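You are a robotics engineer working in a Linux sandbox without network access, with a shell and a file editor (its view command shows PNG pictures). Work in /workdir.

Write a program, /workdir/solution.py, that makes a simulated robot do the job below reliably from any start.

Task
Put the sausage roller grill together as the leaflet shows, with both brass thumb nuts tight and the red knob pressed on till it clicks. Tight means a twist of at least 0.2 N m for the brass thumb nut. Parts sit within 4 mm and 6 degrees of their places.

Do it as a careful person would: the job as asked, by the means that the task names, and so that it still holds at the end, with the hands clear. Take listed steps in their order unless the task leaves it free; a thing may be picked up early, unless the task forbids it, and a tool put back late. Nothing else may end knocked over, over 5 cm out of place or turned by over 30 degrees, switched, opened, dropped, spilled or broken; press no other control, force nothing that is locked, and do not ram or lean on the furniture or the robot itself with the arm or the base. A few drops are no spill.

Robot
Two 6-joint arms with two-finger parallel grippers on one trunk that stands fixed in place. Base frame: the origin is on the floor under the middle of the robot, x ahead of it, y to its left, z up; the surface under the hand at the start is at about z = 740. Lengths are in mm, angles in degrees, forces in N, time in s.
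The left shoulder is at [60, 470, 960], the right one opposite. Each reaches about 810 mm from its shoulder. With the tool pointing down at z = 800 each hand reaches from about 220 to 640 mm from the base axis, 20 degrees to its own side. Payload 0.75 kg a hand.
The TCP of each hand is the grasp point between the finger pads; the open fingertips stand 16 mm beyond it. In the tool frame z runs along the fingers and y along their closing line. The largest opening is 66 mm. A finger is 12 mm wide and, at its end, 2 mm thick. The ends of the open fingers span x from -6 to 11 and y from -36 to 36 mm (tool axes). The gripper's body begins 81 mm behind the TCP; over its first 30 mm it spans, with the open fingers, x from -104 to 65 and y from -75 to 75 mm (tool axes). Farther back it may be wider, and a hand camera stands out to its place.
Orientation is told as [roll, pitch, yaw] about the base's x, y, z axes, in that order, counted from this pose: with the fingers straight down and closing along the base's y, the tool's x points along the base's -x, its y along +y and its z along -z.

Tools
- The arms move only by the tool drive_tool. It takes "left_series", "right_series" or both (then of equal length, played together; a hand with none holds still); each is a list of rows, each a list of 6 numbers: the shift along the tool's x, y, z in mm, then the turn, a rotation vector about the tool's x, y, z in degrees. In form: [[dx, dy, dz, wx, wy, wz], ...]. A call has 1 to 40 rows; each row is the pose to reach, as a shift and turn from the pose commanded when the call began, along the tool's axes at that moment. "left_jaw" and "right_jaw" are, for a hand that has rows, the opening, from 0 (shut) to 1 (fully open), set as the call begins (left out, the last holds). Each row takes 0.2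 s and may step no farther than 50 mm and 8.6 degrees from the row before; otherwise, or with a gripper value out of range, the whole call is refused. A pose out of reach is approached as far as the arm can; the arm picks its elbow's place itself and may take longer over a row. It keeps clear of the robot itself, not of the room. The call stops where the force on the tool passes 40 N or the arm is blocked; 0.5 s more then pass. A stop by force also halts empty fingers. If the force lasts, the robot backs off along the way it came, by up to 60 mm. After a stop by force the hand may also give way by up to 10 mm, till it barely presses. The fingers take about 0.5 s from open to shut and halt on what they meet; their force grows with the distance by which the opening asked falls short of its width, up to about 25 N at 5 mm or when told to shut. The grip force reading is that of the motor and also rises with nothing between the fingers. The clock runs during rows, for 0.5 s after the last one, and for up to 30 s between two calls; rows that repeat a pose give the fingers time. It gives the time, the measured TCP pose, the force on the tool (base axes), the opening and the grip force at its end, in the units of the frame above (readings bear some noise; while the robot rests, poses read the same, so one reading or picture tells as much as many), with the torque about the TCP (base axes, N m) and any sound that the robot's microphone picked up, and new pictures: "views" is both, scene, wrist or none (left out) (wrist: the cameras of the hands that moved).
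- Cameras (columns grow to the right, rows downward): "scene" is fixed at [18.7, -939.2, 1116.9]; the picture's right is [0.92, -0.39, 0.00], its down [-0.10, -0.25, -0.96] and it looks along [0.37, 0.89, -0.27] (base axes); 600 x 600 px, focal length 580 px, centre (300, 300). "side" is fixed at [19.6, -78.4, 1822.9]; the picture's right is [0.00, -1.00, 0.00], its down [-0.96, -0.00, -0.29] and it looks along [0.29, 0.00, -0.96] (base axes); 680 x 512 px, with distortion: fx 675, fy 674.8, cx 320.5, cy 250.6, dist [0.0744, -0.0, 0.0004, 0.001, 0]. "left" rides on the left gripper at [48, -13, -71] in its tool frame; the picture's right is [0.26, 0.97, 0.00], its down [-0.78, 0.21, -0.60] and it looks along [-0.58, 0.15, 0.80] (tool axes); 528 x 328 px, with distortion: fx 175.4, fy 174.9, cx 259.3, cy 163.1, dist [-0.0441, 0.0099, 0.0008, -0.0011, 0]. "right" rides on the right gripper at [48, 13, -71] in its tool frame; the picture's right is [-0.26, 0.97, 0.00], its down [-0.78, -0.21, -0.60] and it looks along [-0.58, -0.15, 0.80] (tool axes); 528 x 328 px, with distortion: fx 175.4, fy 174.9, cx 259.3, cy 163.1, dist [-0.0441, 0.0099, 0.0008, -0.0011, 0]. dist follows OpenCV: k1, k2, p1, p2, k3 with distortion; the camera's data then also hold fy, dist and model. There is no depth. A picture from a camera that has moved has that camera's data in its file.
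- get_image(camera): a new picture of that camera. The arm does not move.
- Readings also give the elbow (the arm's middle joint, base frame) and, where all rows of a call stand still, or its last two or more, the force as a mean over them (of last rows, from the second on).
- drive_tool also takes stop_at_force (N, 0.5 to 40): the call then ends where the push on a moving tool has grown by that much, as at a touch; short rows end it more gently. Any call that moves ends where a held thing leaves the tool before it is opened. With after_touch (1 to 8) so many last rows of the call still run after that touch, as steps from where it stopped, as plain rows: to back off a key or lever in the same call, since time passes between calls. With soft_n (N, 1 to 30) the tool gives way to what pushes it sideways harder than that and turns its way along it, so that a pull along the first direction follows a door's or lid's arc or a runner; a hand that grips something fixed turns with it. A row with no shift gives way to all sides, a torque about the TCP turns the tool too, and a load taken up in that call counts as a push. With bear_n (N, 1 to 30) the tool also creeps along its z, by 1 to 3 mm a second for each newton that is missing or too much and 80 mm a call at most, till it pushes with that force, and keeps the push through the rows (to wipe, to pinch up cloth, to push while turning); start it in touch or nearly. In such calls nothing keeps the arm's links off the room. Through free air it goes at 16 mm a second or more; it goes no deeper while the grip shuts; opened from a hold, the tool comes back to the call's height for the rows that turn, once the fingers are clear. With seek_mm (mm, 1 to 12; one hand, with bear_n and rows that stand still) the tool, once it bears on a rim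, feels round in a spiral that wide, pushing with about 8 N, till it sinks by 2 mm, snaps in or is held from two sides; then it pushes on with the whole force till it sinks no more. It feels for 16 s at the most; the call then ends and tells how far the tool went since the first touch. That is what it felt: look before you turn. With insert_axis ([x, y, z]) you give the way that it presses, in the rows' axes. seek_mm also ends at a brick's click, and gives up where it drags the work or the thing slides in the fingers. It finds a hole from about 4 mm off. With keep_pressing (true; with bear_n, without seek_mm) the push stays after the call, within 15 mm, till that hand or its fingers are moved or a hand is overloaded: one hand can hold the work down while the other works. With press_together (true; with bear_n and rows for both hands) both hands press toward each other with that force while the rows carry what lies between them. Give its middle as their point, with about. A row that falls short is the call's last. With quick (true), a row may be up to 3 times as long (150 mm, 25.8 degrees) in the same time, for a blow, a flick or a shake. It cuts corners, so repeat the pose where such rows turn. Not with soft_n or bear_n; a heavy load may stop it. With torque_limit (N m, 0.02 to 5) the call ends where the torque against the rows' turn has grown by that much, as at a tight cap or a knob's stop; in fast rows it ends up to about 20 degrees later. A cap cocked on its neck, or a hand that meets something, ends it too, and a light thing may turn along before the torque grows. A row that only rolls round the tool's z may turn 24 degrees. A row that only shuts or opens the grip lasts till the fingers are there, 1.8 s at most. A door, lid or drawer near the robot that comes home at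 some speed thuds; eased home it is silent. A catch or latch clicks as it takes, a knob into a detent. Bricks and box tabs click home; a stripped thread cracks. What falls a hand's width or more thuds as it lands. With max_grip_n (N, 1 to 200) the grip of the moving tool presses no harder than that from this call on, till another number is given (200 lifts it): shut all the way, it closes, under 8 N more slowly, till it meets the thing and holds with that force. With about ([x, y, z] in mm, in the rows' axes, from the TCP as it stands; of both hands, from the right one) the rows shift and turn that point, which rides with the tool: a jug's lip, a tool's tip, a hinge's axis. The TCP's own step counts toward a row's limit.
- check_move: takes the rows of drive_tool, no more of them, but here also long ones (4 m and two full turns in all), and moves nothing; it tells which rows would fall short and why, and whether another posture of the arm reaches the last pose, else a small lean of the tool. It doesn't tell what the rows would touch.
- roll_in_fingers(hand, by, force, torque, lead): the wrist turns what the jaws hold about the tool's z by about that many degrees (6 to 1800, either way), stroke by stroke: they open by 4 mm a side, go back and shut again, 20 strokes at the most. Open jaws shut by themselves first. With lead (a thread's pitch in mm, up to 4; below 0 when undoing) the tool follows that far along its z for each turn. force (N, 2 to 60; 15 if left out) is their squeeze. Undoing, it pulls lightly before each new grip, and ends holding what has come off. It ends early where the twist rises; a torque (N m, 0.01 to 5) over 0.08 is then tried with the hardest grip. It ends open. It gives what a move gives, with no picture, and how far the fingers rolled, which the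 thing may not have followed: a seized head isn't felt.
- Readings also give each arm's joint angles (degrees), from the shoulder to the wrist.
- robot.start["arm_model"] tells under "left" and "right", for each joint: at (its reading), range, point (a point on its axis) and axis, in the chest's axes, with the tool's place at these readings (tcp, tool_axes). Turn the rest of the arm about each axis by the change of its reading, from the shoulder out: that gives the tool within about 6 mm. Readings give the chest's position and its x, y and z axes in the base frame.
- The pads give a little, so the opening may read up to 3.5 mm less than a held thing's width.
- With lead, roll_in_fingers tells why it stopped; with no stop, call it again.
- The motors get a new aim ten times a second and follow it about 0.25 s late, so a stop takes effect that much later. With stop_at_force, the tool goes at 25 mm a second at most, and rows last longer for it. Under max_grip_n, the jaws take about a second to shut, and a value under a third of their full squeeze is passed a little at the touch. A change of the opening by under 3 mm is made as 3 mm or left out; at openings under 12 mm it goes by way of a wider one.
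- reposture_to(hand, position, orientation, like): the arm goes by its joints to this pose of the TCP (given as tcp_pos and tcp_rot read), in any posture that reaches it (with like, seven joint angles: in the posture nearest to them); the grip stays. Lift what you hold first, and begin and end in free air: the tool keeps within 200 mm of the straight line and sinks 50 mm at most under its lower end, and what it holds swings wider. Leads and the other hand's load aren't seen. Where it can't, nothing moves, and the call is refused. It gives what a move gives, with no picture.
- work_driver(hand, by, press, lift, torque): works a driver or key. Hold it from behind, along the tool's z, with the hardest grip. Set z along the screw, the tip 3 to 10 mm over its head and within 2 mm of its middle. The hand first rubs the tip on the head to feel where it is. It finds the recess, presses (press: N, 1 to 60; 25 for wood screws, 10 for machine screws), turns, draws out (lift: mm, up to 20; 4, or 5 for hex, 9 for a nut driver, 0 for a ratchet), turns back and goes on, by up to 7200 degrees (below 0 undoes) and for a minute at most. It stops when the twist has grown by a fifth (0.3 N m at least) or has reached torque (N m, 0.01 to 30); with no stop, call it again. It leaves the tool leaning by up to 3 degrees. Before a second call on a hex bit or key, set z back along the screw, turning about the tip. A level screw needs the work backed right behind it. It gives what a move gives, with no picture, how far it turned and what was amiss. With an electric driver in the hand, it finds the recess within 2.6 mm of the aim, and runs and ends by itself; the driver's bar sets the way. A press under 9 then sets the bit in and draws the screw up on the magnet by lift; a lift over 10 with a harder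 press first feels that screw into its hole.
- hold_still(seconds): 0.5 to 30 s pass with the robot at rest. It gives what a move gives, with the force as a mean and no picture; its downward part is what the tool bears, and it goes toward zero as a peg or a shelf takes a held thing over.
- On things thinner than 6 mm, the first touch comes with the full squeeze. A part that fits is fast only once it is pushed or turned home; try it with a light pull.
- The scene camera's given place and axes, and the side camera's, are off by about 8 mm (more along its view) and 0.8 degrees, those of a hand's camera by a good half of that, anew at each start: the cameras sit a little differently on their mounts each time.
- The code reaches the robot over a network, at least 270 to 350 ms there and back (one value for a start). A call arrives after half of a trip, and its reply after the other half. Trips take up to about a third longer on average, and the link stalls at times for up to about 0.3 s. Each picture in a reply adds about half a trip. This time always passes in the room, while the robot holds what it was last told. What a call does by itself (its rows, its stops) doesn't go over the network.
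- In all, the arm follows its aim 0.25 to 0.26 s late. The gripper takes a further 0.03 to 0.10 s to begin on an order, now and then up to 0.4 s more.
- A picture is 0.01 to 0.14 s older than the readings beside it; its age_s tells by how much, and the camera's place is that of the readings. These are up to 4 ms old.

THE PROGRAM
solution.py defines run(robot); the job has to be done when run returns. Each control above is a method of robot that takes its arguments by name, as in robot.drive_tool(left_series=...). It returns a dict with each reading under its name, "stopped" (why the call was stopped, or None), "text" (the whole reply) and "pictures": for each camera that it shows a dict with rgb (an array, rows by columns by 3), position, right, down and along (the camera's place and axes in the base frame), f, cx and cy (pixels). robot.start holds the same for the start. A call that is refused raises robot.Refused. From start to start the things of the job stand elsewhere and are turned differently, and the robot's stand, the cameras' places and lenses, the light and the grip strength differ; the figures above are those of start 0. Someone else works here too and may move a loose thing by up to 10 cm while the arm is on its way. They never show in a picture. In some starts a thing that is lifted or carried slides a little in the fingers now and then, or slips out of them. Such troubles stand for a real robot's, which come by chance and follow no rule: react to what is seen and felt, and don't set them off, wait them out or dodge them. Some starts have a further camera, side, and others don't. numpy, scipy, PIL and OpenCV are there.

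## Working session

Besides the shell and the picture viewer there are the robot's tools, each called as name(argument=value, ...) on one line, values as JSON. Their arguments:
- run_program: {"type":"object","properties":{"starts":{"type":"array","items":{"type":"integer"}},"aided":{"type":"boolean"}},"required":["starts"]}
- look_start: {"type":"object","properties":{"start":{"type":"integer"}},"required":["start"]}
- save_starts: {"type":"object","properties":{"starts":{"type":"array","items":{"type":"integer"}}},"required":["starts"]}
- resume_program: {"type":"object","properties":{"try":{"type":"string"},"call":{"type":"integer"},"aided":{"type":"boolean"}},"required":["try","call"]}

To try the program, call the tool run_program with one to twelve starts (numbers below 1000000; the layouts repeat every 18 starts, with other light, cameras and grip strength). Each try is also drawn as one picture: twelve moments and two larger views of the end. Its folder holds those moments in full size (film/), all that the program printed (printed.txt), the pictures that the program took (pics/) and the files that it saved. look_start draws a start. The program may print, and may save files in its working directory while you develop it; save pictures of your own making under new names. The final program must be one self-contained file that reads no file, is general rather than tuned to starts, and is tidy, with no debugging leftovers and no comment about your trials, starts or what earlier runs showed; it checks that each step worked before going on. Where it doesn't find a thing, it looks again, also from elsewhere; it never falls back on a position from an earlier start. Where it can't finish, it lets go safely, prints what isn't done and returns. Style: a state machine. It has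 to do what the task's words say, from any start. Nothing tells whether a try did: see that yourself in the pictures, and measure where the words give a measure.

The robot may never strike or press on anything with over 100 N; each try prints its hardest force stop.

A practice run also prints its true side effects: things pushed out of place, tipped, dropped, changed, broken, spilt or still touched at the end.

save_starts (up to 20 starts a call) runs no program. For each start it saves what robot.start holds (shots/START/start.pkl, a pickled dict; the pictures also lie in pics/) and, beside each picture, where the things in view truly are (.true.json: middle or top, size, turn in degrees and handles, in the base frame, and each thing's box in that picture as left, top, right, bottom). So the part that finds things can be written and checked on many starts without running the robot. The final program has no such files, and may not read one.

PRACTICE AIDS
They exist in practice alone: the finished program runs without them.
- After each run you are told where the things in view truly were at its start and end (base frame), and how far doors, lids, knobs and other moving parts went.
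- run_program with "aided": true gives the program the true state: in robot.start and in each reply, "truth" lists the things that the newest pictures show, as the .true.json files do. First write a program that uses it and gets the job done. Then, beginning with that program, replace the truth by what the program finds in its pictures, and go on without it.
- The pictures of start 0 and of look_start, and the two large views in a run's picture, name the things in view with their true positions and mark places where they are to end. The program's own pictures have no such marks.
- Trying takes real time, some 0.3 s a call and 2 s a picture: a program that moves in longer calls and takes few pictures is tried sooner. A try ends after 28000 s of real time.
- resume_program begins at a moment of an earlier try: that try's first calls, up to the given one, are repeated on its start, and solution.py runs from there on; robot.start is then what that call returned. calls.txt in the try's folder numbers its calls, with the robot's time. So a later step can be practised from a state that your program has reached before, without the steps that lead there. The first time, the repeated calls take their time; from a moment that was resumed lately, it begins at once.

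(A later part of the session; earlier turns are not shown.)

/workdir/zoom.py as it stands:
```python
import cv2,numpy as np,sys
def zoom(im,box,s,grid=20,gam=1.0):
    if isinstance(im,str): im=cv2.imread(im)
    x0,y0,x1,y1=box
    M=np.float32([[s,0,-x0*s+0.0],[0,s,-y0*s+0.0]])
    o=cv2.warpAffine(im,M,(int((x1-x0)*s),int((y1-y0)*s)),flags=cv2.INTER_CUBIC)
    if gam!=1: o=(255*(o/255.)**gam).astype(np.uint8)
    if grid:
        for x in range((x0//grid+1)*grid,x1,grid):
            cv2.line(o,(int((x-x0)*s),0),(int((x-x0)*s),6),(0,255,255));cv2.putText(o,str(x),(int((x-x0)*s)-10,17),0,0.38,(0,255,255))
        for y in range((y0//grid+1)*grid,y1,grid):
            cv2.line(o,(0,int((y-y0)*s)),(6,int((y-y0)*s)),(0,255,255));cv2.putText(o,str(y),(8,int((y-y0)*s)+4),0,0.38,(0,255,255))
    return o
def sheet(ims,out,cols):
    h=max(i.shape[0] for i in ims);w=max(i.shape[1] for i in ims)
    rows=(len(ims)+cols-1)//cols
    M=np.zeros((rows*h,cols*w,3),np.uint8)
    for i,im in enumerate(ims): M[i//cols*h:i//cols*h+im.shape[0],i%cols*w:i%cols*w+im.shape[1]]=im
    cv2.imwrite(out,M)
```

```bash
cd /workdir; cat src/j_fitting.py src/k_machine.py dev/env.py solution.py dev/t7.py
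```

```text
# ---------------------------------------------------------------- fitting parts to the body

# For each kind: the room to lift it, the spare opening to let it go, the heights of the rims that it has to pass,
# the points on it that have to be in line there, and the play that they have along the body's axes.
Fit = collections.namedtuple("Fit", "lift spare rims points play")
FITS = {"pan": Fit(70, 6, (WALL_TOP, LIP_TOP), rectangle((94, 77)), (1.4, 0.8, 2.5)),
        "roller": Fit(42, 4, (WALL_TOP + 10.5,), (-78 * Y, 78 * Y), (1.6, 0.45, 2.5)),
        "bar": Fit(32, 8, (STUD_TOP, PIN_TOP), (-STUD_X * X, STUD_X * X), (0.55, 0.55, 2.5)),
        "nut": Fit(14, 8, (STUD_TOP,), (0 * X,), (0.45, 0.45, 1.8)),
        "knob": Fit(18, 7, (SPINDLE[2],), (0 * X,), (0.45, 0.45, 1.8))}
NUDGES = [0 * X, 0 * X] + [size * heading(angle) for size, angle in zip((0.8, 0.8, 0.8, 1.4, 1.4, 1.4), (90, 210, 330, 270, 30, 150))]
PITCH, THREAD = 1.5, 7.5
SNUG, TIGHT = 0.15, 0.34


class Fitter(Handler):
    """Lowers parts into their places, and makes them fast."""

    def tool_for(self, thing, place):
        """The pose of the tool that has the part in it at a place on the body."""
        return self.body.pose @ place @ inverse(thing.local)

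    def misses(self, thing, place):
        """How far the part's leading points are from where they would be at a place, along the body's axes."""
        points = FITS[thing.kind].points
        return apply(inverse(self.body.pose) @ thing.pose, points) - apply(place, points)

    def steer(self, thing, place):
        """Brings the held part to a pose over the body, by sight."""
        arm, fit = thing.holder, FITS[thing.kind]
        for _ in range(4):
            arm.settle(self.tool_for(thing, place), fit.play, apply(thing.local, fit.points), self.body.pose[:3, :3])
            self.look(arm)
            log('  steer', self.misses(thing, place).round(1).tolist(), f'{thing.agreement:.2f}/{thing.seen:.0f} {self.body.agreement:.2f}/{self.body.seen:.0f}')
            if np.linalg.norm(self.misses(thing, place) / fit.play, axis=1).max() < 1.15:
                return

    def pass_rim(self, thing, place, rim):
        """Lowers the held part past a rim; where it lands on it, lifts it and tries a little aside."""
        arm, height = thing.holder, rim - place[2, 3]
        for nudge in NUDGES:
            over = shifted(place, nudge + (height + 3.5) * Z)
            arm.move(self.tool_for(thing, over), speed=0.2)
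            self.steer(thing, over)
            arm.move(self.tool_for(thing, shifted(place, nudge + max(height - 9, min(height - 6.5, -1.5)) * Z)), speed=0.08)
            self.check_load(thing)
            log('  lowered', (self.misses(thing, place) - height * Z).round(1).tolist(), arm.force)
            if self.misses(thing, place)[:, 2].max() < height - 2.5:
                return
        raise Trouble(f"the {thing.kind} would not go in")

    def insert(self, thing, stance):
        """Brings the held part to the stance's place on the body and lets it go there."""
        arm, fit, place = thing.holder, FITS[thing.kind], stance.place
        self.travel(arm, self.tool_for(thing, shifted(place, (fit.rims[0] + 26 - place[2, 3]) * Z)))
        self.check_load(thing)
        for rim in fit.rims:
            self.pass_rim(thing, place, rim)
        if self.misses(thing, place)[:, 2].max() > 1.5:
            arm.move(self.tool_for(thing, shifted(place, -1 * Z)), speed=0.15)
        log('  down', self.misses(thing, place).round(1).tolist(), arm.force)
        self.let_go(thing, gape(stance.grip, fit.spare), self.body)
        self.world.loosen(thing, (1, 1, 2.5, 1, 1, 0.7))
        self.look(arm, thing)

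    def poke(self, thing, pose):
        """Brings the shut fingers to where they can push a part, and gives the stance."""
        planner = Planner(self, thing)
        stance = planner.best(planner.offers(POKES[thing.kind]), pose, 10)
        if not stance.arm:
            raise Trouble(f"the {thing.kind} cannot be reached for pushing")
        arm, place = stance.arm, inverse(pose) @ stance.place
        log('poke', arm.name, angle_between(stance.grip.pose[:3, 2], -Z), stance.grip.pose[:3, 3])
        self.travel(arm, thing.pose @ place @ stance.grip.pose @ frame(-STANDOFF * Z), jaw=0)
        self.look(arm)
        arm.move(thing.pose @ place @ stance.grip.pose, speed=0.25)
        arm.settle(thing.pose @ place @ stance.grip.pose, within=(1.2, 1.2, 1.5), tries=3)
        return stance

    def slide_home(self, pan, seat):
        """Pushes the pan along the bay up to the lip."""
        arm = self.poke(pan, self.body.pose @ seat).arm
        ahead = self.body.pose[:3, 0]
        free = next(step for step in range(30) if gap_between(arm.outfit(shifted(arm.pose, step * ahead)), [(pan.shape, pan.pose)]) < 0.5)
        start, way = arm.pose, -self.misses(pan, seat)[:, 0].mean()
        arm.move(shifted(start, (free + way + 1) * ahead), speed=0.15)
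        pushed = np.clip((arm.pose - start)[:3, 3] @ ahead - free, 0, way)
        log('  pushed', free, way, pushed, arm.force)
        arm.move(shifted(arm.pose, -5 * ahead), shifted(arm.pose, -5 * ahead) @ frame(-STANDOFF * Z), speed=0.5)
        self.world.put(pan, shifted(pan.local, pushed * X), (3, 1, 0.3, 0.2, 0.2, 0.5), self.body)
        self.look(arm, pan)

    def press(self, knob, seat):
        """Presses the knob down with the fingertips, and tells whether it clicked."""
        arm = self.poke(knob, knob.pose).arm
        before = arm.pose
        arm.grip(0, bear_n=24, insert_axis=(arm.reading[:3, :3].T @ -Z).tolist())
        clicked = "snap" in arm.reply["text"] or "click" in arm.reply["text"]
        log('  pressed', difference(arm.pose, before).round(1), arm.force, extra(arm.reply)[1:])
        arm.move(shifted(arm.pose, 6 * Z), before @ frame(-STANDOFF * Z), speed=0.5)
        self.world.loosen(knob, (0.5, 0.5, 2.5, 0.5, 0.5, 0.5))
        self.look(arm, knob)
        return clicked

    def screw(self, nut, seat):
        """Turns a nut down its stud, stroke by stroke, and tells whether it got tight."""
        arm, grip, first, last = Planner(self, nut).strokes(self.body.pose @ seat)
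        log('strokes', arm.name, angle_between(grip.pose[:3, 2], -Z), first, last)

        def tool(angle, height):
            return self.body.pose @ seat @ flat(0, 0, height, angle) @ grip.pose

        def arc(start, end, height, lead=0.0):
            angles = np.linspace(start, end, int(abs(end - start) / 8) + 2)[1:]
            arm.begin()
            return [arm.solve(tool(angle, height + lead * (angle - start) / 360)) for angle in angles]

        def gauge():
            self.world.loosen(nut, (0.1, 0.1, 0.8, 0.2, 0.2, 0))
            self.look(arm, nut)
            return float(np.clip(self.misses(nut, seat)[0, 2], 0, THREAD + 2))

        self.travel(arm, tool(first, THREAD) @ frame(-STANDOFF * Z), jaw=38)
        height = gauge()
        arm.move(tool(first, height), speed=0.25)
        for _ in range(int(8 * 360 / (first - last)) + 2):
            height = gauge()
            arm.settle(tool(first, height), within=(0.7, 0.7, 1.5), tries=3)
            arm.grip(0, rows=4)
            w = arm.opening
            free = arm.follow(arc(first, last, height, PITCH), torque_limit=SNUG)
            angle = first + wrap(yaw_of(inverse(self.body.pose @ seat) @ arm.pose @ inverse(grip.pose)) - first + 170) - 170
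            log(f'  stroke h {height:.1f} {nut.agreement:.2f} w {w} {arm.opening} to {angle:.0f}', difference(arm.pose, tool(angle, height))[:3].round(1), arm.force, arm.torque)
            if not free:
                arm.touching = True
                for step in range(1, 13):
                    arm.follow([arm.solve(tool(angle - 3 * step, height))] * 2)
                    log('    tighten', step, difference(arm.pose, tool(angle - 3 * step, height)).round(1), arm.force, arm.torque, round(-arm.torque @ arm.reading[:3, 2], 2))
                    if arm.torque[2] > TIGHT:
                        break
                arm.touching = False
                arm.grip(38)
                arm.move(arm.pose @ frame(-STANDOFF * Z), speed=0.5)
                gauge()
                return True
            self.world.put(nut, shifted(seat, max(0, height - PITCH * (first - last) / 360) * Z), (0.3, 0.3, 0.5, 0.5, 0.5, 0.1), self.body)
            arm.grip(38)
            arm.follow(arc(last, first, nut.local[2, 3] - seat[2, 3]))
        return False


# ---------------------------------------------------------------- the state machine

# A step of the leaflet: the part's seat on the body, and the (cost, shift) pairs at which it may be let go.
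Step = collections.namedtuple("Step", "name kind seat releases")
KNOB_SEAT = 61.0


class Assembly(Fitter):
    """Each state is a method that gives the next state."""

    def __init__(self, robot):
        super().__init__(robot)
        self.steps, self.fitted = [], {}
        self.thing, self.stance, self.tries = None, None, 0

    @property
    def step(self):
        return self.steps[0]

    def run(self):
        state = self.take_stock
        while state:
            log('==', state.__name__, self.steps[:1] and self.step.name, self.left.reply['t'])
            try:
                state = state()
            except Trouble as trouble:
                print(f"Trouble: {trouble}")
                return

    def take_stock(self):
        self.survey()
        back = np.sign(self.body.pose[:2, 0] @ (1, 0.5))
        self.steps = [Step("the pan", "pan", frame((-1, BAY_MIDDLE, BAY_FLOOR)), ((0, -1.5 * X), (2, -29 * X), (3, -59 * X)))]
        self.steps += [Step(f"roller {number}", "roller", frame((x, BAY_MIDDLE, SLOT_BOTTOM + PIN_RADIUS)), ((0, 0 * X),))
                       for number, x in enumerate(-back * SLOTS, 1)]
        self.steps += [Step(f"bar {number}", "bar", frame((0, y, WALL_TOP)), ((0, 0 * X),)) for number, y in enumerate(WALLS, 1)]
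        self.steps += [Step(f"nut {number}", "nut", frame((-STUD_X, y, WALL_TOP + BAR_HEIGHT)), ((0, THREAD * Z),))
                       for number, y in enumerate(WALLS, 1)]
        self.steps += [Step("the knob", "knob", frame((*SPINDLE[:2], KNOB_SEAT)), ((0, 2 * Z), (2, 8 * Z)))]
        if ONLY: self.steps = [s for s in self.steps if s.name in ONLY or s.kind in ONLY]
        return self.choose

    def choose(self):
        if not self.steps:
            return self.withdraw
        save(self.left.robot, self.step.name.replace(' ', ''), self)
        loose = [thing for thing in self.world.all(self.step.kind) if thing not in self.fitted]
        self.thing, self.tries = min(loose, key=lambda thing: norm(thing.position - apply(self.body.pose, self.step.seat[:3, 3]))), 0
        return self.fetch

    def fetch(self):
        thing, fit = self.thing, FITS[self.step.kind]
        if not thing.known:
            self.locate(thing)
        goals = [(cost, self.body.pose @ shifted(self.step.seat, shift)) for cost, shift in self.step.releases]
        pick, *changes, place = Planner(self, thing).plan(goals, fit.lift, fit.spare)
        log('plan', [(s.arm.name[0], round(angle_between((s.place @ s.grip.pose)[:3, 2], -Z)), s.grip.pose[:3, 3].round().tolist()) for s in (pick, *changes, place) if s])
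        self.stance = place and place._replace(place=inverse(self.body.pose) @ place.place)
        self.pick(thing, pick)
        if not place:
            self.put_down(thing, *changes)
            return self.fetch
        if changes:
            self.hand_over(thing, *changes)
        return self.fit

    def fit(self):
        self.insert(self.thing, self.stance)
        log('  released', self.misses(self.thing, self.stance.place).round(1).tolist(), f'{self.thing.agreement:.2f}/{self.thing.seen:.0f}')
        save(self.left.robot, self.step.name.replace(' ', '') + 'in', self)
        return self.fasten

    def fasten(self):
        thing, seat = self.thing, self.step.seat
        if thing.kind == "pan" and self.misses(thing, seat)[:, 0].mean() < -2.2:
            self.slide_home(thing, seat)
        elif thing.kind == "nut":
            self.screw(thing, seat)
        elif thing.kind == "knob":
            self.press(thing, seat)
        return self.check

    def check(self):
        log('  checked', (self.thing.local[:3, 3] - self.step.seat[:3, 3]).round(1), f'{self.thing.agreement:.2f}/{self.thing.seen:.0f}')
        self.fitted[self.thing] = self.steps.pop(0)
        return self.choose

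    def withdraw(self):
        for arm in self.arms:
            self.park(arm)
        return None


def run(robot):
    Assembly(robot).run()
import sys,glob,pickle,time,os
sys.path[:0]=['/workdir','/workdir/dev']
from base0 import load,Rec,pose as read_pose,down
from zoom import zoom,sheet
for f in sorted(glob.glob('/workdir/src/[a-z]_*.py')): exec(compile(open(f).read(),f,'exec'))
np.set_printoptions(precision=2,suppress=True,linewidth=200)
def draw(pic,E,s=2,im=None):
    if im is None: im=cv2.resize(np.clip(pic.rgb,0,255).astype(np.uint8)[...,::-1],None,fx=s,fy=s,interpolation=cv2.INTER_CUBIC)
    if E is None: return im
    w=getattr(E,'weight',np.ones(len(E.pixels)))
    for p,n,ww,t in zip(E.pixels,E.normals,w,E.telling):
        q=(p+.5)*s-.5;d=np.array([-n[1],n[0]])*s*.8
        cv2.line(im,tuple(((q-d)*8).astype(int)),tuple(((q+d)*8).astype(int)),((0,255,0) if t else (255,255,0)) if ww>.4 else (0,0,255),1,cv2.LINE_AA,3)
    return im
def log(*a):
    with open('log.txt' if '/runs/' in os.getcwd() else '/dev/stdout','a') as f: print(*a,file=f)
SHOTS=[]
def snap(C,A,tag='',s=1.0):
    W=C.world;E,_=W.edges(A,W.known());E.search(A.picture,4);E.weight=E.weigh(np.zeros(len(E.points)),1.)[0]
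    im=draw(A.picture,E,s);cv2.putText(im,tag,(4,int(320*s)),0,.5,(0,255,255));SHOTS.append(im)
    for i in range(0,len(SHOTS),9): sheet(SHOTS[i:i+9],f'sheet{i//9}.png',3)
class Done(Exception): pass
class Replay:
    """replays a log; raises Done at its end or at call `upto`"""
    Refused=type('Refused',(Exception,),{})
    def __init__(s,run,upto=10**9): s.L=load(glob.glob(f'/workdir/runs/{run}*/log.pkl')[0]);s.start=s.L[0][2];s.i=0;s.upto=upto
    def __getattr__(s,n):
        def f(**k):
            s.i+=1
            if s.i>=min(len(s.L),s.upto+1) or s.L[s.i][0]!=n: raise Done(f'{s.i} {n}')
            return s.L[s.i][2]
        return f
class Rec:
    def __init__(s,robot,n=0):
        s.r=robot;s.start=robot.start;s.Refused=robot.Refused;s.n=n;s.f=open('log.pkl','wb');pickle.dump(('start',{},robot.start),s.f)
    def __getattr__(s,n):
        def f(**k):
            s.n+=1;r=getattr(s.r,n)(**k);pickle.dump((n,k,r),s.f);s.f.flush();return r
        return f
def _shared():
    d={('S',k):v for k,v in SHAPES.items()}
    return d
def _pic(d): return Picture(d)
_init=Picture.__init__
def _keep(s,d): _init(s,d);s.data=d
Picture.__init__=_keep;Picture.__reduce__=lambda s:(_pic,(s.data,))
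def save(robot,tag,obj):
    ids={id(v):k for k,v in _shared().items()};ids[id(robot)]='robot'
    class P(pickle.Pickler):
        def persistent_id(s,o): return ids.get(id(o))
    with open(f'cp_{tag}.pkl','wb') as f: P(f).dump((robot.n,obj))
    log('checkpoint',tag,'call',robot.n)
def resume(robot,run,tag):
    sh=_shared();sh['robot']=robot
    class U(pickle.Unpickler):
        def persistent_load(s,k): return sh[k]
    n,obj=U(open(glob.glob(f'/workdir/runs/{run}*/cp_{tag}.pkl')[0],'rb')).load()
    if robot is not None: robot.n=n
    return obj
def extra(reply): return [l.strip() for l in reply['text'].split('\n') if l.strip() and not l.strip().startswith(('left_','right_','t:','chest'))]
ONLY=[]
def run(robot): Assembly(Rec(robot)).run()
def go_on(robot,run,tag,state,patch=None):
    robot=Rec(robot);A=resume(robot,run,tag)
    if patch: patch(A)
    A.take_stock=getattr(A,state);A.run()
import sys;sys.path.insert(0,'/workdir/dev')
from env import *
import env
env.ONLY[:]=['bar 2']
def insert(self,thing,stance):
    arm, fit, place = thing.holder, FITS[thing.kind], stance.place
    save(arm.robot,'held',self)
    rng=np.random.default_rng(1);height=STUD_TOP-place[2,3]
    self.travel(arm, self.tool_for(thing, shifted(place, (height+26) * Z+25*Y)));self.check_load(thing);log('body',self.body.seen)
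    arm.move(self.tool_for(thing, shifted(place, (height+26) * Z-25*Y)));self.check_load(thing);log('body',self.body.seen)
    pt=[apply(inverse(place),(-90,WALLS[1],108))];k=int(pt[0][0]>0)
    for trial in range(18):
        mode=trial%3
        if mode==0: off=1.0*heading(rng.uniform(0,360))*(trial>5)
        over=shifted(place,off+(height+3.5)*Z)
        arm.move(self.tool_for(thing,shifted(over,3*Z)),self.tool_for(thing,over),speed=.3)
        n=arm.robot.n
        arm.settle(self.tool_for(thing,over),(.6,.6,2),apply(thing.local,pt),tries=4);m0=self.misses(thing,shifted(place,height*Z))[k];n=arm.robot.n-n
        a=arm.begin();b=arm.solve(self.tool_for(thing,shifted(place,off+(height-8)*Z)))
        N=(6,24,24)[mode];sh=np.arange(1,N+1)/N;way=a+sh[:,None]*(b-a)
        amp=(0,.6,1.2)[mode]*(.3+.7*sh)*(sh<1);ph=np.arange(N)*np.radians(65)
        way[:,3]+=amp*np.cos(ph);way[:,4]+=amp*np.sin(ph)
        arm.follow(way);self.check_load(thing);m=self.misses(thing,shifted(place,height*Z))
        log('TRIAL',mode,off.round(1),n,m0.round(1),'->',m[k].round(1),m[1-k,2].round(1),arm.force,'IN' if m[k,2]<-3.5 else 'out')
    raise Trouble('done')
Assembly.insert=insert
# offline planning on true layouts
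from env import *
from lst import truth
def fake(s):
    class R: start=pickle.load(open(f'/workdir/shots/{s}/start.pkl','rb'))
    C=Cell(R);W=C.world;tr=truth(s);used=set()
    for t in W.things:
        c=[x for x in tr if {'roller':'steel'}.get(t.kind,t.kind) in x['name'] and id(x) not in used][0];used.add(id(c))
        P=flat(*c['centre'][:2],752,c['yaw']+90)
        if t.kind=='pan': P=P@frame(11.8*X)
        if t.kind=='roller': P=P@frame(21.5*Z)
        if t.kind=='nut' and c['tilt']: P=W.lying('nut',*c['centre'][:2],turn({2:-60,3:-90,7:0,16:-90}[s]*Z)@turn(c['tilt']*X))
        W.put(t,P,np.ones(6))
    return C
def desc(st):
    if st is None: return '.'
    T=st.place@st.grip.pose
    return f"{st.arm.name[0]}{angle_between(T[:3,2],-Z):.0f}"
if __name__=='__main__':
  for s in map(int,sys.argv[1:]):
    C=fake(s);W=C.world;B=C.body.pose;out=f'{s}:';t0=time.time()
    slots=sorted(SLOTS,key=lambda x:-x*np.sign(B[:2,0]@(1,.5)))
    jobs=[(W.all('pan')[0],[(0,(-2.5,32.5,46)),(2,(-30,32.5,46)),(3,(-60,32.5,46))],70,6)]+[(r,[(0,(x,32.5,83.5))],42,4) for r,x in zip(W.all('roller'),slots)]+[(b,[(0,(0,y,108))],32,8) for b,y in zip(W.all('bar'),WALLS)]+[(b,[(0,(-90,y,126))],14,8) for b,y in zip(W.all('nut'),WALLS)]+[(W.all('knob')[0],[(0,(-45.3,-95,63)),(2,(-45.3,-95,69))],18,7)]
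    for t,gs,lift,spare in jobs:
        P=Planner(C,t)
        try:
            out+=f' {t.kind[:2]}:'
            for _ in range(3):
                pl=P.plan([(c,B@frame(g)) for c,g in gs],lift,spare);out+='>'.join(map(desc,pl))
                if pl[-1]: break
                W.put(t,pl[1].place,np.ones(6))
            if t.kind in('pan','knob'): out+=f'{(inverse(B)@pl[-1].place)[(0,2)[t.kind=="knob"],3]:+.0f}w{pl[-1].grip.width:.0f}c{pl[-1].grip.cost:.0f}'
        except Trouble: out+='NONE'
        g=gs[0][1]
        if t.kind in POKES: st=P.best(P.offers(POKES[t.kind]),B@frame(g),10,0);out+='!'+(desc(st) if st.arm else 'NONE')
        if t.kind=='nut': g=(*g[:2],118.5);a,gr,hi,lo=P.strokes(B@frame(g));out+=f'@{a.name[0]}{angle_between(gr.pose[:3,2],-Z):.0f}/{hi-lo}'
        W.put(t,B@frame(g),np.ones(6))
    print(out,round(time.time()-t0),flush=True)
```

View /workdir/runs/022_start33/film.png

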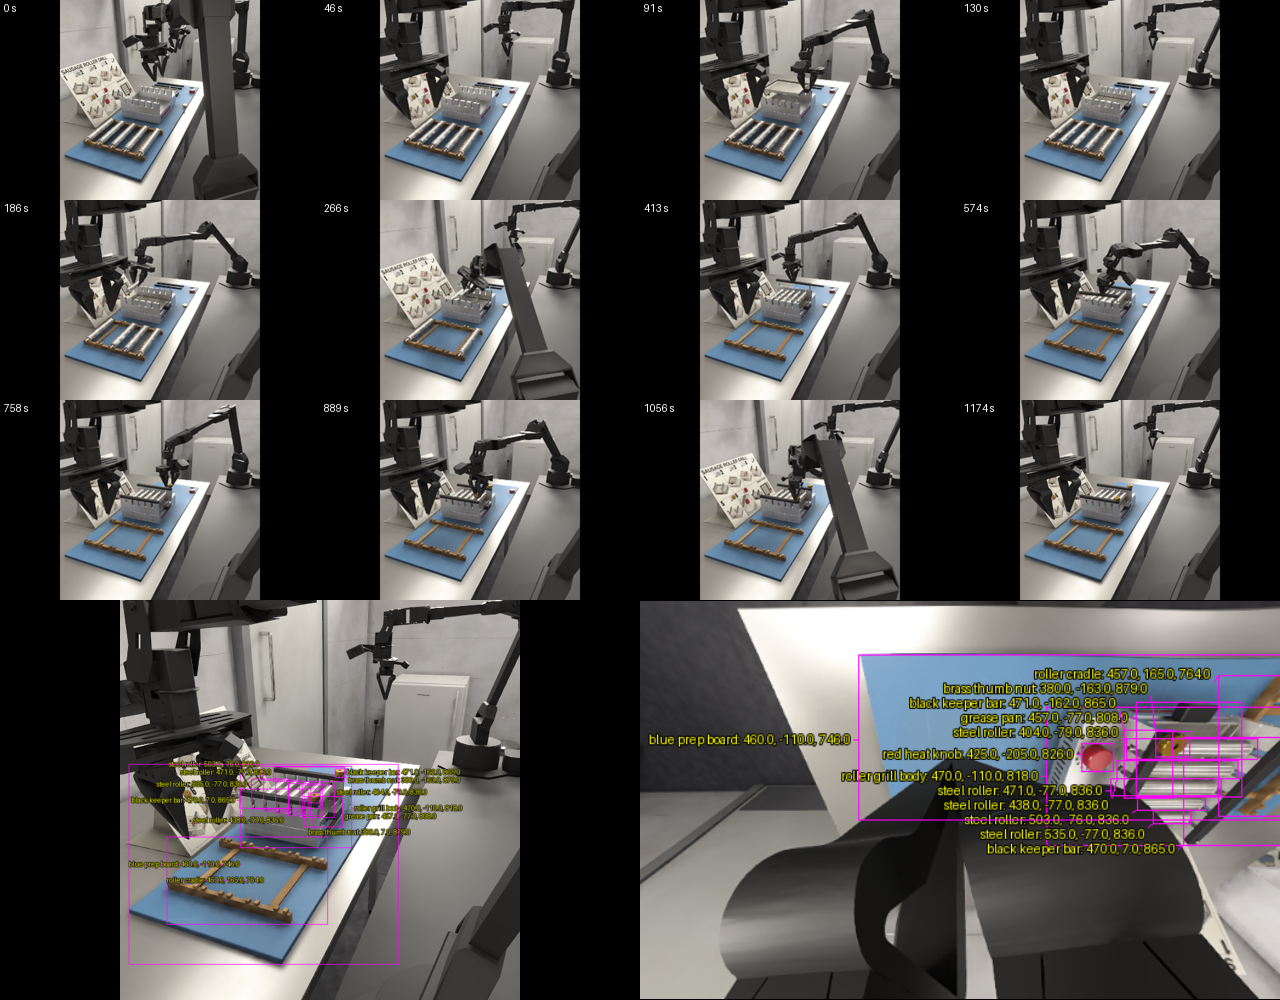

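```bash
cd /workdir; cat runs/022_start33/log.txt | cut -c1-210 | head -330; cat lst.py
```

```text
import json,pickle,glob,sys
import numpy as np
def truth(i):
    T={}
    for f in glob.glob(f'/workdir/shots/{i}/pics/*.true.json'):
        for t in json.load(open(f))['things']:
            T[(t['name'],tuple(t['centre']))]=t
    return [T[k] for k in sorted(T)]
if __name__=='__main__':
  for i in map(int,sys.argv[1:]):
    d=pickle.load(open(f'/workdir/shots/{i}/start.pkl','rb'))
    P=d['pictures']
    print('---',i,d['left_tcp_pos'],d['right_tcp_pos'],d['chest position'],P['scene']['position'],P['scene']['f'],P['scene']['rgb'].shape,P['left']['f'],P['left']['rgb'].shape,'side' in P and (P['side']['position'],P['side']['f']))
    for t in truth(i):
        if 'steel' in t['name'] or 'leaflet' in t['name']: continue
        print('   ',t['name'][-8:],[int(x) for x in t['centre']],int(t['yaw']),t['tilt'] or '',end=';')
    print([(t['centre'],t['yaw']) for t in truth(i) if 'steel' in t['name']][::4])cat: runs/022_start33/log.txt: No such file or directory
```

```bash
cd /workdir; ls runs/022_start33; cat runs/022_start33/printed.txt | cut -c1-170 | head -260
```

```text
calls.txt
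cp_bar1.pkl
cp_bar1in.pkl
cp_bar2.pkl
cp_bar2in.pkl
cp_nut1.pkl
cp_nut1in.pkl
cp_nut2.pkl
cp_nut2in.pkl
cp_roller1.pkl
cp_roller1in.pkl
cp_roller2.pkl
cp_roller2in.pkl
cp_roller3.pkl
cp_roller3in.pkl
cp_roller4.pkl
cp_roller4in.pkl
cp_roller5.pkl
cp_roller5in.pkl
cp_theknob.pkl
cp_theknobin.pkl
cp_thepan.pkl
cp_thepanin.pkl
film
film.png
log.pkl
pics
printed.txt
solution.py
== take_stock [] 0.0
== choose the pan 71.9
checkpoint thepan call 31
== fetch the pan 71.9
plan [('r', 0, [-105.0, 3.0, 20.0]), ('r', 0, [-105.0, 3.0, 20.0])]
  at standoff 0.58/132 [-0.1  0.2  0.2  0.   0.1  0.2]
  gripped pan 26.6 [-0.4 -0.6 -0.8  0.1  0.1 -0.1]
  load 0.49/116 [-0.2 -0.  -0.1 -0.1  0.7 -0.2]
== fit the pan 86.4
  load 0.72/93 [ 0.   0.   0.1  0.   0.3 -0. ]
  steer [[0.8, -0.3, -0.1], [0.8, 0.2, -0.7], [0.4, 0.2, -0.9], [0.4, -0.3, -0.3]] 0.69/91 0.65/98
  load 0.70/92 [-0.   0.  -0.1 -0.  -0.2  0. ]
  lowered [[-0.5, 0.7, -5.5], [-0.5, -0.3, -5.1], [0.4, -0.3, -4.2], [0.4, 0.7, -4.6]] [1.2 0.9 1.2]
  steer [[-1.2, 0.9, -1.0], [-1.2, 0.3, -1.1], [-0.7, 0.3, -0.8], [-0.7, 0.9, -0.7]] 0.69/89 0.72/129
  steer [[-0.6, 0.0, -0.1], [-0.6, -0.0, -0.7], [-0.6, -0.0, -0.4], [-0.6, 0.0, 0.2]] 0.69/89 0.72/127
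  load 0.70/88 [-0.1 -0.   0.   0.   0.  -0. ]
  lowered [[-0.5, -0.3, -8.3], [-0.5, 0.0, -8.6], [-0.8, 0.0, -9.2], [-0.8, -0.3, -8.9]] [1.2 0.4 1.2]
  down [[-0.1, -0.1, 1.1], [-0.1, 0.2, 1.2], [-0.3, 0.2, 1.0], [-0.3, -0.1, 0.9]] [0.3 0.6 9.6]
  released [[1.3, 1.1, -0.1], [1.2, 2.5, 0.5], [0.1, 2.5, 0.6], [0.1, 1.1, 0.0]] 0.77/88
checkpoint thepanin call 68
== fasten the pan 123.6
== check the pan 123.6
  checked [-0.8  1.8  0.3] 0.77/88
== choose roller 1 123.6
checkpoint roller1 call 68
== fetch roller 1 123.6
plan [('l', 20, [-0.0, -16.0, 9.0]), ('l', 48, [-0.0, -16.0, 9.0]), ('r', 46, [-0.0, -15.0, 9.0]), ('r', 14, [-0.0, -15.0, 9.0])]
  at standoff 0.73/114 [ 1.  -0.2  0.2  0.  -0.1 -0. ]
  gripped roller 24.1 [ 0.  -2.2  0.2 -0.1 -0.2  0.4]
  load 0.70/147 [ 0.1  0.1 -0.5 -0.1  0.7  0.3]
  load 0.37/62 [-0.3  0.1  0.2  0.  -0.6 -0.1]
  gripped roller 24.1 [ 0.5  0.4  0.8 -0.2 -0.2 -0.2]
  load 0.65/72 [-0.  -0.1 -0.6  0.   0.3 -0.1]
== fit roller 1 181.2
  load 0.66/65 [-0.2 -0.   0.1  0.  -0.1 -0.1]
  steer [[0.4, 0.2, 1.4], [1.2, 0.2, 0.7]] 0.63/61 0.74/78
  load 0.61/54 [-0. -0. -0.  0.  0. -0.]
  lowered [[1.1, 0.6, -5.9], [-0.0, 0.6, -5.6]] [1.9 1.5 2. ]
  down [[-0.8, 0.8, 0.4], [-0.5, 0.8, 1.3]] [1.5 0.5 0.9]
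  released [[-0.7, 1.0, -0.8], [-1.0, 1.0, 0.4]] 0.78/29
checkpoint roller1in call 110
== fasten roller 1 200.7
== check roller 1 200.7
  checked [-0.8  1.  -0.2] 0.78/29
== choose roller 2 200.7
checkpoint roller2 call 110
== fetch roller 2 200.7
plan [('l', 30, [0.0, -8.0, 8.0]), ('l', 41, [0.0, -8.0, 8.0])]
  at standoff 0.61/124 [-0.5  0.2 -0.   0.   0.  -0.2]
  gripped roller 24.1 [-0.4  0.1  1.1  0.2 -0.1  0.3]
  load 0.68/164 [ 0.5  0.1 -0.2 -0.1 -0.2  0.2]
== fit roller 2 221.2
  load 0.54/79 [-0.2  0.   0.6  0.1 -0.6 -0.1]
  steer [[-0.3, -0.7, 0.1], [-1.5, -0.7, 0.6]] 0.49/64 0.66/96
  steer [[-0.2, 0.1, -0.0], [-0.1, 0.1, 0.2]] 0.50/66 0.67/98
  load 0.45/62 [-0.2 -0.  -0.   0.1  0.1 -0.1]
  lowered [[-0.9, -0.3, -8.6], [-0.3, -0.3, -8.4]] [ 0.  -0.7  1.9]
  down [[0.6, 0.1, -0.2], [0.5, 0.1, 0.1]] [ 0.  -0.7  0.9]
  released [[-0.2, 0.4, -0.9], [-0.5, 0.4, 0.1]] 0.63/31
checkpoint roller2in call 134
== fasten roller 2 241.3
== check roller 2 241.3
  checked [-0.3  0.4 -0.4] 0.63/31
== choose roller 3 241.3
checkpoint roller3 call 134
== fetch roller 3 241.3
plan [('l', 20, [0.0, 1.0, 11.0]), ('l', 36, [0.0, 1.0, 11.0])]
  at standoff 0.68/95 [ 0.2 -0.2 -0.  -0.   0.   0. ]
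  gripped roller 24.1 [ 0.2  0.5  0.4 -0.1 -0.1  0.5]
  load 0.66/89 [-0.1  0.1 -0.2  0.1  0.3  0.3]
== fit roller 3 259.7
  load 0.47/42 [ 0.1  0.   0.6  0.  -0.2  0.1]
  steer [[-1.4, -0.7, 1.2], [-0.1, -0.7, 1.5]] 0.47/40 0.40/11
  steer [[1.7, 0.1, 2.0], [0.6, 0.1, 1.1]] 0.46/42 0.59/14
  steer [[1.3, -3.6, 6.3], [-0.5, -3.6, 4.1]] 0.46/42 0.50/12
  steer [[2.0, 1.1, -0.2], [2.7, 1.1, 0.6]] 0.38/42 0.49/15
  load 0.43/36 [-0.2  0.  -0.2 -0.   0.5 -0. ]
  lowered [[-0.5, -1.4, -7.9], [-2.0, -1.4, -7.8]] [ 2.  -0.8  1.9]
  down [[0.6, -0.1, 0.5], [0.8, -0.1, 0.5]] [ 2.3 -3.6  3.1]
  released [[0.0, -0.1, 0.0], [-0.1, -0.1, 0.3]] 0.64/27
checkpoint roller3in call 179
== fasten roller 3 305.9
== check roller 3 305.9
  checked [-0.  -0.1  0.2] 0.64/27
== choose roller 4 305.9
checkpoint roller4 call 179
== fetch roller 4 305.9
plan [('l', 22, [0.0, -6.0, 9.0]), ('l', 28, [0.0, -6.0, 9.0])]
  at standoff 0.64/116 [ 1.4  0.1 -0.1 -0.  -0.  -0.1]
  gripped roller 24.1 [ 0.1  0.1 -0.3  0.1  0.  -0.1]
  load 0.69/157 [-0.1  0.3 -0.9  0.1 -0.1 -0.1]
== fit roller 4 321.2
  load 0.63/84 [-0.4  0.   0.1 -0.1 -0.1  0.1]
  steer [[1.1, 0.5, 0.5], [0.8, 0.5, 1.0]] 0.56/70 0.60/66
  steer [[0.4, 1.4, -1.0], [-0.2, 1.4, -1.3]] 0.60/69 0.59/59
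  steer [[0.2, 0.2, 0.2], [-0.3, 0.2, 0.1]] 0.58/69 0.62/64
  load 0.58/60 [ 0.  -0.  -0.1  0.   1.  -0.1]
  lowered [[-0.1, -0.1, -7.8], [0.3, -0.0, -4.1]] [ 2.3 -2.5  2.5]
  down [[0.3, 0.1, 2.2], [1.3, 0.1, 3.1]] [-13.8  22.2   5.2]
  released [[-1.5, -1.5, 1.3], [-1.3, -1.5, 2.1]] 0.64/32
checkpoint roller4in call 209
== fasten roller 4 353.6
== check roller 4 353.6
  checked [-1.4 -1.5  1.7] 0.64/32
== choose roller 5 353.6
checkpoint roller5 call 209
== fetch roller 5 353.6
plan [('l', 22, [0.0, -6.0, 9.0]), ('l', 28, [0.0, -6.0, 9.0])]
  at standoff 0.75/118 [-0.6  0.4  0.1  0.   0.   0. ]
  gripped roller 24.1 [-0.3  0.4 -0.9  0.  -0.2  0.1]
  load 0.62/155 [ 0.4  0.1 -0.3  0.   0.5 -0.1]
== fit roller 5 370.4
  load 0.58/78 [-0.3 -0.   1.7 -0.   0.   0.1]
  steer [[0.0, -0.4, -1.0], [0.3, -0.4, -1.5]] 0.58/67 0.69/77
  load 0.59/57 [-0.1 -0.   0.1  0.   0.  -0.1]
  lowered [[0.8, -0.2, -9.5], [1.1, -0.2, -9.4]] [ 0.6 -2.8  1.8]
  down [[0.7, -0.9, 1.1], [0.4, -0.9, 0.5]] [-2.   0.6  3.8]
  released [[-0.1, -0.7, -1.1], [0.1, -0.7, -0.7]] 0.64/32
checkpoint roller5in call 229
== fasten roller 5 386.5
== check roller 5 386.5
  checked [ 0.  -0.7 -0.9] 0.64/32
== choose bar 1 386.5
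checkpoint bar1 call 229
== fetch bar 1 386.5
plan [('r', 0, [3.0, 0.0, 18.0]), ('r', 0, [3.0, 0.0, 18.0])]
  at standoff 0.76/168 [ 0.  -0.2  0.  -0.   0.  -0. ]
  gripped bar 14.8 [-1.1 -0.7  0.7 -0.4  0.2  0.2]
  load 0.83/170 [-0.1  0.  -0.7  0.3  0.2  0.4]
== fit bar 1 401.8
  load 0.83/167 [-0.  -0.  -0.   0.2 -0.  -0.1]
  steer [[-1.6, -0.6, -1.3], [-1.6, 0.6, -3.1]] 0.81/168 0.73/93
  steer [[0.1, -0.2, -0.1], [0.1, 0.3, -0.2]] 0.81/169 0.72/102
  load 0.76/166 [-0.2 -0.  -0.4  0.1  2.  -0.2]
  lowered [[1.2, -0.0, -0.3], [1.1, 1.3, -5.0]] [ 2.3  1.  10.1]
  steer [[0.7, 1.9, -0.1], [0.7, 0.9, -0.3]] 0.77/165 0.76/101
  steer [[0.5, -0.6, -0.8], [0.5, 0.9, -0.9]] 0.74/165 0.74/107
  steer [[0.2, 0.0, 0.4], [0.2, 0.4, -0.3]] 0.77/165 0.73/108
  load 0.75/166 [-0.1 -0.   1.6  0.2 -0.4  0.1]
  lowered [[0.8, 1.2, -9.3], [0.8, 0.2, -7.7]] [1.8 0.6 2.2]
  steer [[0.2, 0.3, -0.6], [0.2, 0.6, 0.4]] 0.77/164 0.76/85
  steer [[-0.4, -0.7, -0.7], [-0.4, 0.2, -1.7]] 0.75/164 0.72/88
  steer [[1.4, -0.7, 0.2], [1.4, 0.0, 0.6]] 0.75/164 0.75/88
  steer [[0.0, 0.7, 0.7], [0.0, -1.1, 0.4]] 0.78/163 0.72/93
  load 0.76/164 [-0.2 -0.   0.1  0.  -0.3 -0.1]
  lowered [[0.8, -0.5, -7.8], [0.8, 0.8, -7.3]] [2.  1.4 3.1]
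  down [[1.3, 1.4, 0.9], [1.3, 1.1, 2.1]] [ 4.2  1.9 12. ]
  released [[-0.4, 1.2, 0.3], [-0.4, 0.6, -0.0]] 0.74/111
checkpoint bar1in call 314
== fasten bar 1 494.4
== check bar 1 494.4
  checked [-0.4  0.9  0.1] 0.74/111
== choose bar 2 494.4
checkpoint bar2 call 314
== fetch bar 2 494.4
plan [('r', 20, [27.0, 0.0, 17.0]), ('r', 20, [27.0, 0.0, 17.0])]
  at standoff 0.76/165 [ 0.5  0.5  0.1  0.  -0.  -0.1]
  gripped bar 14.8 [-0.5 -0.6 -0.2  0.1 -0.2  0.5]
  load 0.82/197 [ 0.4  0.2 -0.8  0.1  0.7  0.7]
== fit bar 2 509.7
  load 0.69/200 [-1.  -0.1 -0.3  0.2 -0.6 -0.4]
  steer [[0.4, -0.7, 1.0], [0.4, -0.6, 0.9]] 0.73/198 0.71/9
  steer [[0.2, 0.6, 4.5], [0.2, 0.5, 4.1]] 0.72/198 0.75/34
  steer [[-0.1, -0.3, -1.3], [-0.1, 0.1, -0.2]] 0.66/198 0.77/9
  load 0.72/200 [-0.3 -0.   0.2 -0.  -0.7  0.1]
  lowered [[0.9, 0.5, -1.7], [0.9, 2.0, -1.8]] [ 3.7  6.1 13.5]
  steer [[-0.3, -0.1, 1.4], [-0.3, 0.0, 1.4]] 0.68/201 0.74/11
  load 0.71/200 [-0.1 -0.   0.   0.  -0.  -0. ]
  lowered [[-0.3, 0.4, -1.7], [-0.2, 1.6, -3.3]] [-2.1  0.6  8.9]
  steer [[-0.4, -0.6, -2.3], [-0.4, -0.1, -2.6]] 0.63/200 0.78/8
  steer [[0.2, -0.8, -1.7], [0.2, -0.8, -2.2]] 0.69/199 0.77/10
  steer [[0.4, 0.1, 1.2], [0.4, -0.5, 0.6]] 0.68/199 0.82/16
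  load 0.75/199 [ 0.1 -0.  -0.1  0.  -0.  -0.2]
  lowered [[1.4, 1.1, -0.4], [1.4, 1.5, -1.7]] [-6.2 -8.2  6.1]
  steer [[-0.9, -1.8, -3.3], [-0.9, -1.3, -1.7]] 0.71/200 0.66/12
  steer [[-1.0, -1.9, -7.3], [-0.9, -1.4, -5.3]] 0.72/200 0.64/7
  steer [[2.1, 0.8, 5.5], [2.1, -0.0, 3.7]] 0.69/201 0.69/14
  steer [[0.2, -0.1, -0.7], [0.2, 0.0, -1.0]] 0.73/200 0.80/10
  load 0.72/199 [ 0.  -0.  -0.   0.1 -0.4 -0.1]
  lowered [[-1.6, -0.5, -13.5], [-1.6, -0.5, -12.2]] [4.5 5.6 1.8]
  steer [[-0.2, -0.4, -0.2], [-0.2, 0.1, -1.0]] 0.72/202 0.68/2
  load 0.67/194 [ 0.  -0.   0.2 -0.  -0.1  0.1]
  lowered [[-0.4, -0.4, -7.5], [-0.4, 1.1, -7.8]] [-6.1 -6.9  3.3]
  down [[-0.3, 1.1, 2.5], [-0.3, 0.7, 1.6]] [-2.1 -0.3  5.1]
  released [[2.8, -0.4, 2.7], [2.8, 0.1, 2.2]] 0.74/169
checkpoint bar2in call 421
== fasten bar 2 628.2
== check bar 2 628.2
  checked [ 2.8 -0.2  2.5] 0.74/169
== choose nut 1 628.2
checkpoint nut1 call 421
== fetch nut 1 628.2
plan [('r', 0, [0.0, 0.0, 20.0]), ('r', 0, [0.0, 0.0, 20.0])]
  at standoff 0.74/43 [-0.5  0.5 -0.  -0.  -0.  -0. ]
  gripped nut 25.5 [ 0.   0.3 -0.   0.  -0.1 -0.6]
  load 0.66/60 [ 0.5 -0.1  0.6 -0.2 -0.5 -0. ]
== fit nut 1 643.1
  load 0.62/60 [-0.4 -0.1  0.4 -0.1  1.5  0. ]
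  steer [[1.4, 1.3, 0.5]] 0.64/59 0.62/159
  steer [[-0.2, -0.2, -0.4]] 0.63/58 0.64/162
  load 0.63/58 [-0.1 -0.   0.2 -0.   0.1  0. ]
  lowered [[0.5, -0.1, -5.0]] [0.9 1.3 3.2]
  down [[0.5, -0.1, 0.5]] [0.9 1.3 3.2]
  released [[0.1, 0.1, -2.8]] 0.68/42
checkpoint nut1in call 449
== fasten nut 1 667.8
strokes right 0.0 204 -126
  stroke h 5.4 0.71 w 25.2 25.2 to -126 [-0.2  0.3 -0.9] [0.9 0.4 3.8] [-0.22  0.17  0.03]
  stroke h 4.4 0.73 w 25.2 25.2 to -126 [-0.4  0.2 -0.8] [ 0.1 -0.7  3.4] [-0.03  0.1   0.02]
  stroke h 3.6 0.70 w 25.2 25.2 to -126 [-0.7 -0.4 -1.6] [-1.4  0.6  4.2] [-0.02 -0.17  0.04]
  stroke h 2.6 0.70 w 25.2 25.2 to -126 [-0.2  0.1 -1. ] [-0.2  0.   3.4] [-0.05 -0.13  0.02]
  stroke h 1.8 0.68 w 25.2 25.2 to -125 [-0.2  0.1 -0.6] [0.6 0.3 7.8] [-0.24  0.03  0.12]
  stroke h 0.8 0.71 w 25.2 25.2 to -126 [-0.6 -0.2 -0.6] [-0.7 -0.2  6.2] [-0.05  0.   -0.01]
stopped: stopped in row 26 (right hand): the torque grew by the amount asked; the commanded pose is now the measured one
  stroke h 0.1 0.71 w 25.2 25.2 to 7 [-1.4 -0.7 -1.5] [-1.8 -0.6 -0.9] [-0.1  -0.11 -0.21]
    tighten 1 [-1.6 -0.6 -1.3 -0.3  0.2  2.5] [  4.5   1.5 -11.6] [0.1  0.35 0.18] 0.16
    tighten 2 [-1.5 -0.6 -1.2 -0.3  0.2  3. ] [  2.6   0.6 -13.2] [0.01 0.24 0.23] 0.21
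    tighten 3 [-1.5 -0.6 -1.2 -0.2  0.1  3.4] [  3.5   1.3 -13.8] [0.03 0.27 0.25] 0.23
    tighten 4 [-1.4 -0.5 -1.1 -0.2  0.1  3.5] [  2.9   1.5 -13.6] [0.03 0.22 0.28] 0.26
    tighten 5 [-1.3 -0.5 -1.  -0.2  0.   4.1] [  3.3  -0.1 -13.4] [0.07 0.12 0.37] 0.36
== check nut 1 863.0
  checked [-0.1  0.  -0.3] 0.68/41
== choose nut 2 863.0
checkpoint nut2 call 518
== fetch nut 2 863.0
plan [('r', 5, [-1.0, 0.0, 20.0]), ('r', 5, [-1.0, 0.0, 20.0])]
  at standoff 0.65/42 [-0.1 -0.  -0.   0.   0.  -0. ]
  gripped nut 25.5 [-0.2 -0.9 -0.7  0.1 -0.3  0.2]
  load 0.67/58 [-0.1 -0.1  0.2 -0.1  1.3  0. ]
== fit nut 2 879.3
  load 0.63/56 [ 0.9 -0.   1.7 -0.1 -0.1  0. ]
  steer [[0.3, 0.9, -0.9]] 0.61/58 0.61/77
  steer [[0.5, -0.1, -0.2]] 0.60/56 0.59/76
  steer [[-0.4, 0.1, -0.3]] 0.62/56 0.62/74
  load 0.63/54 [-0.1 -0.   0.3  0.   0.2 -0. ]
  lowered [[-0.1, -0.1, -5.5]] [0.8 0.5 2.3]
  down [[-0.1, -0.1, 0.0]] [0.8 0.5 2.3]
  released [[-0.3, -0.4, -1.6]] 0.68/43
checkpoint nut2in call 550
== fasten nut 2 907.5
strokes left 0.0 108 -222
  stroke h 5.1 0.54 w 25.5 25.5 to -222 [-0.3  0.5 -2. ] [-3.3  7.3  0.9] [-0.2  -0.05  0.03]
  stroke h 3.9 0.58 w 25.5 25.9 to -222 [-1.3  0.8 -1.6] [-0.4 -0.7  6.7] [0.16 0.25 0.05]
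  stroke h 2.8 0.53 w 25.5 25.5 to -222 [-0.5  0.4 -2.8] [-7.1  7.8  1.1] [ 0.02 -0.22  0.  ]
  stroke h 1.8 0.57 w 25.5 25.5 to -222 [-0.8  0.6 -2.4] [-3.   3.4  7.3] [-0.03 -0.15  0.01]
  stroke h 0.9 0.52 w 25.5 25.5 to -222 [ 1.8 -1.5  2.2] [ 3.6 -6.8  5.3] [0.08 0.21 0.07]
stopped: stopped in row 6 (left hand): the torque grew by the amount asked; the commanded pose is now the measured one
  stroke h 0.2 0.53 w 25.5 25.2 to -213 [ 1.  -0.9 -2. ] [-4.4  5.3 -0.5] [ 0.08 -0.2  -0.07]
    tighten 1 [ 0.8 -0.8 -1.5 -0.2 -0.1  0.6] [ -4.7   7.  -20.3] [-0.18 -0.19  0.  ] 0.02
    tighten 2 [ 0.9 -0.8 -1.4 -0.2 -0.2  0.9] [ -0.4   0.  -17.1] [ 0.   -0.1   0.04] 0.04
    tighten 3 [ 0.9 -0.9 -1.4 -0.2 -0.2  0.8] [ -0.5   0.6 -18. ] [-0.12 -0.14  0.05] 0.06
    tighten 4 [ 0.9 -0.9 -1.4 -0.1 -0.2  1. ] [  8.8 -13.2 -12. ] [0.25 0.08 0.06] 0.04
    tighten 5 [ 0.6 -0.7 -0.5 -0.1 -0.1  0.7] [  5.7  -9.8 -13.4] [0.23 0.05 0.08] 0.06
    tighten 6 [ 0.6 -0.7 -0.5 -0.1 -0.1  0.6] [  7.1 -12.  -13.4] [0.24 0.06 0.06] 0.04
    tighten 7 [ 0.5 -0.7 -0.5 -0.1 -0.2  2.8] [  7.7 -12.7 -12.8] [0.19 0.09 0.05] 0.04
    tighten 8 [ 0.5 -0.7 -0.4  0.  -0.6  5.5] [  9.2 -13.9  -9.9] [-0.02  0.12  0.06] 0.06
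    tighten 9 [ 0.5 -0.8 -0.5  0.  -0.6  8.3] [ 14.2 -19.3  -4.5] [0.15 0.23 0.08] 0.06
    tighten 10 [ 0.4 -0.8 -0.4  0.  -1.2 11. ] [ 14.5 -20.4  -4.3] [0.02 0.32 0.08] 0.07
    tighten 11 [ 0.4 -0.8 -0.5 -0.  -1.7 13.7] [ 15.7 -21.1  -5.6] [0.01 0.36 0.08] 0.07
    tighten 12 [ 0.3 -0.8 -0.4 -0.1 -2.3 16.6] [ 15.5 -21.8  -6.5] [-0.04  0.33  0.04] 0.03
```

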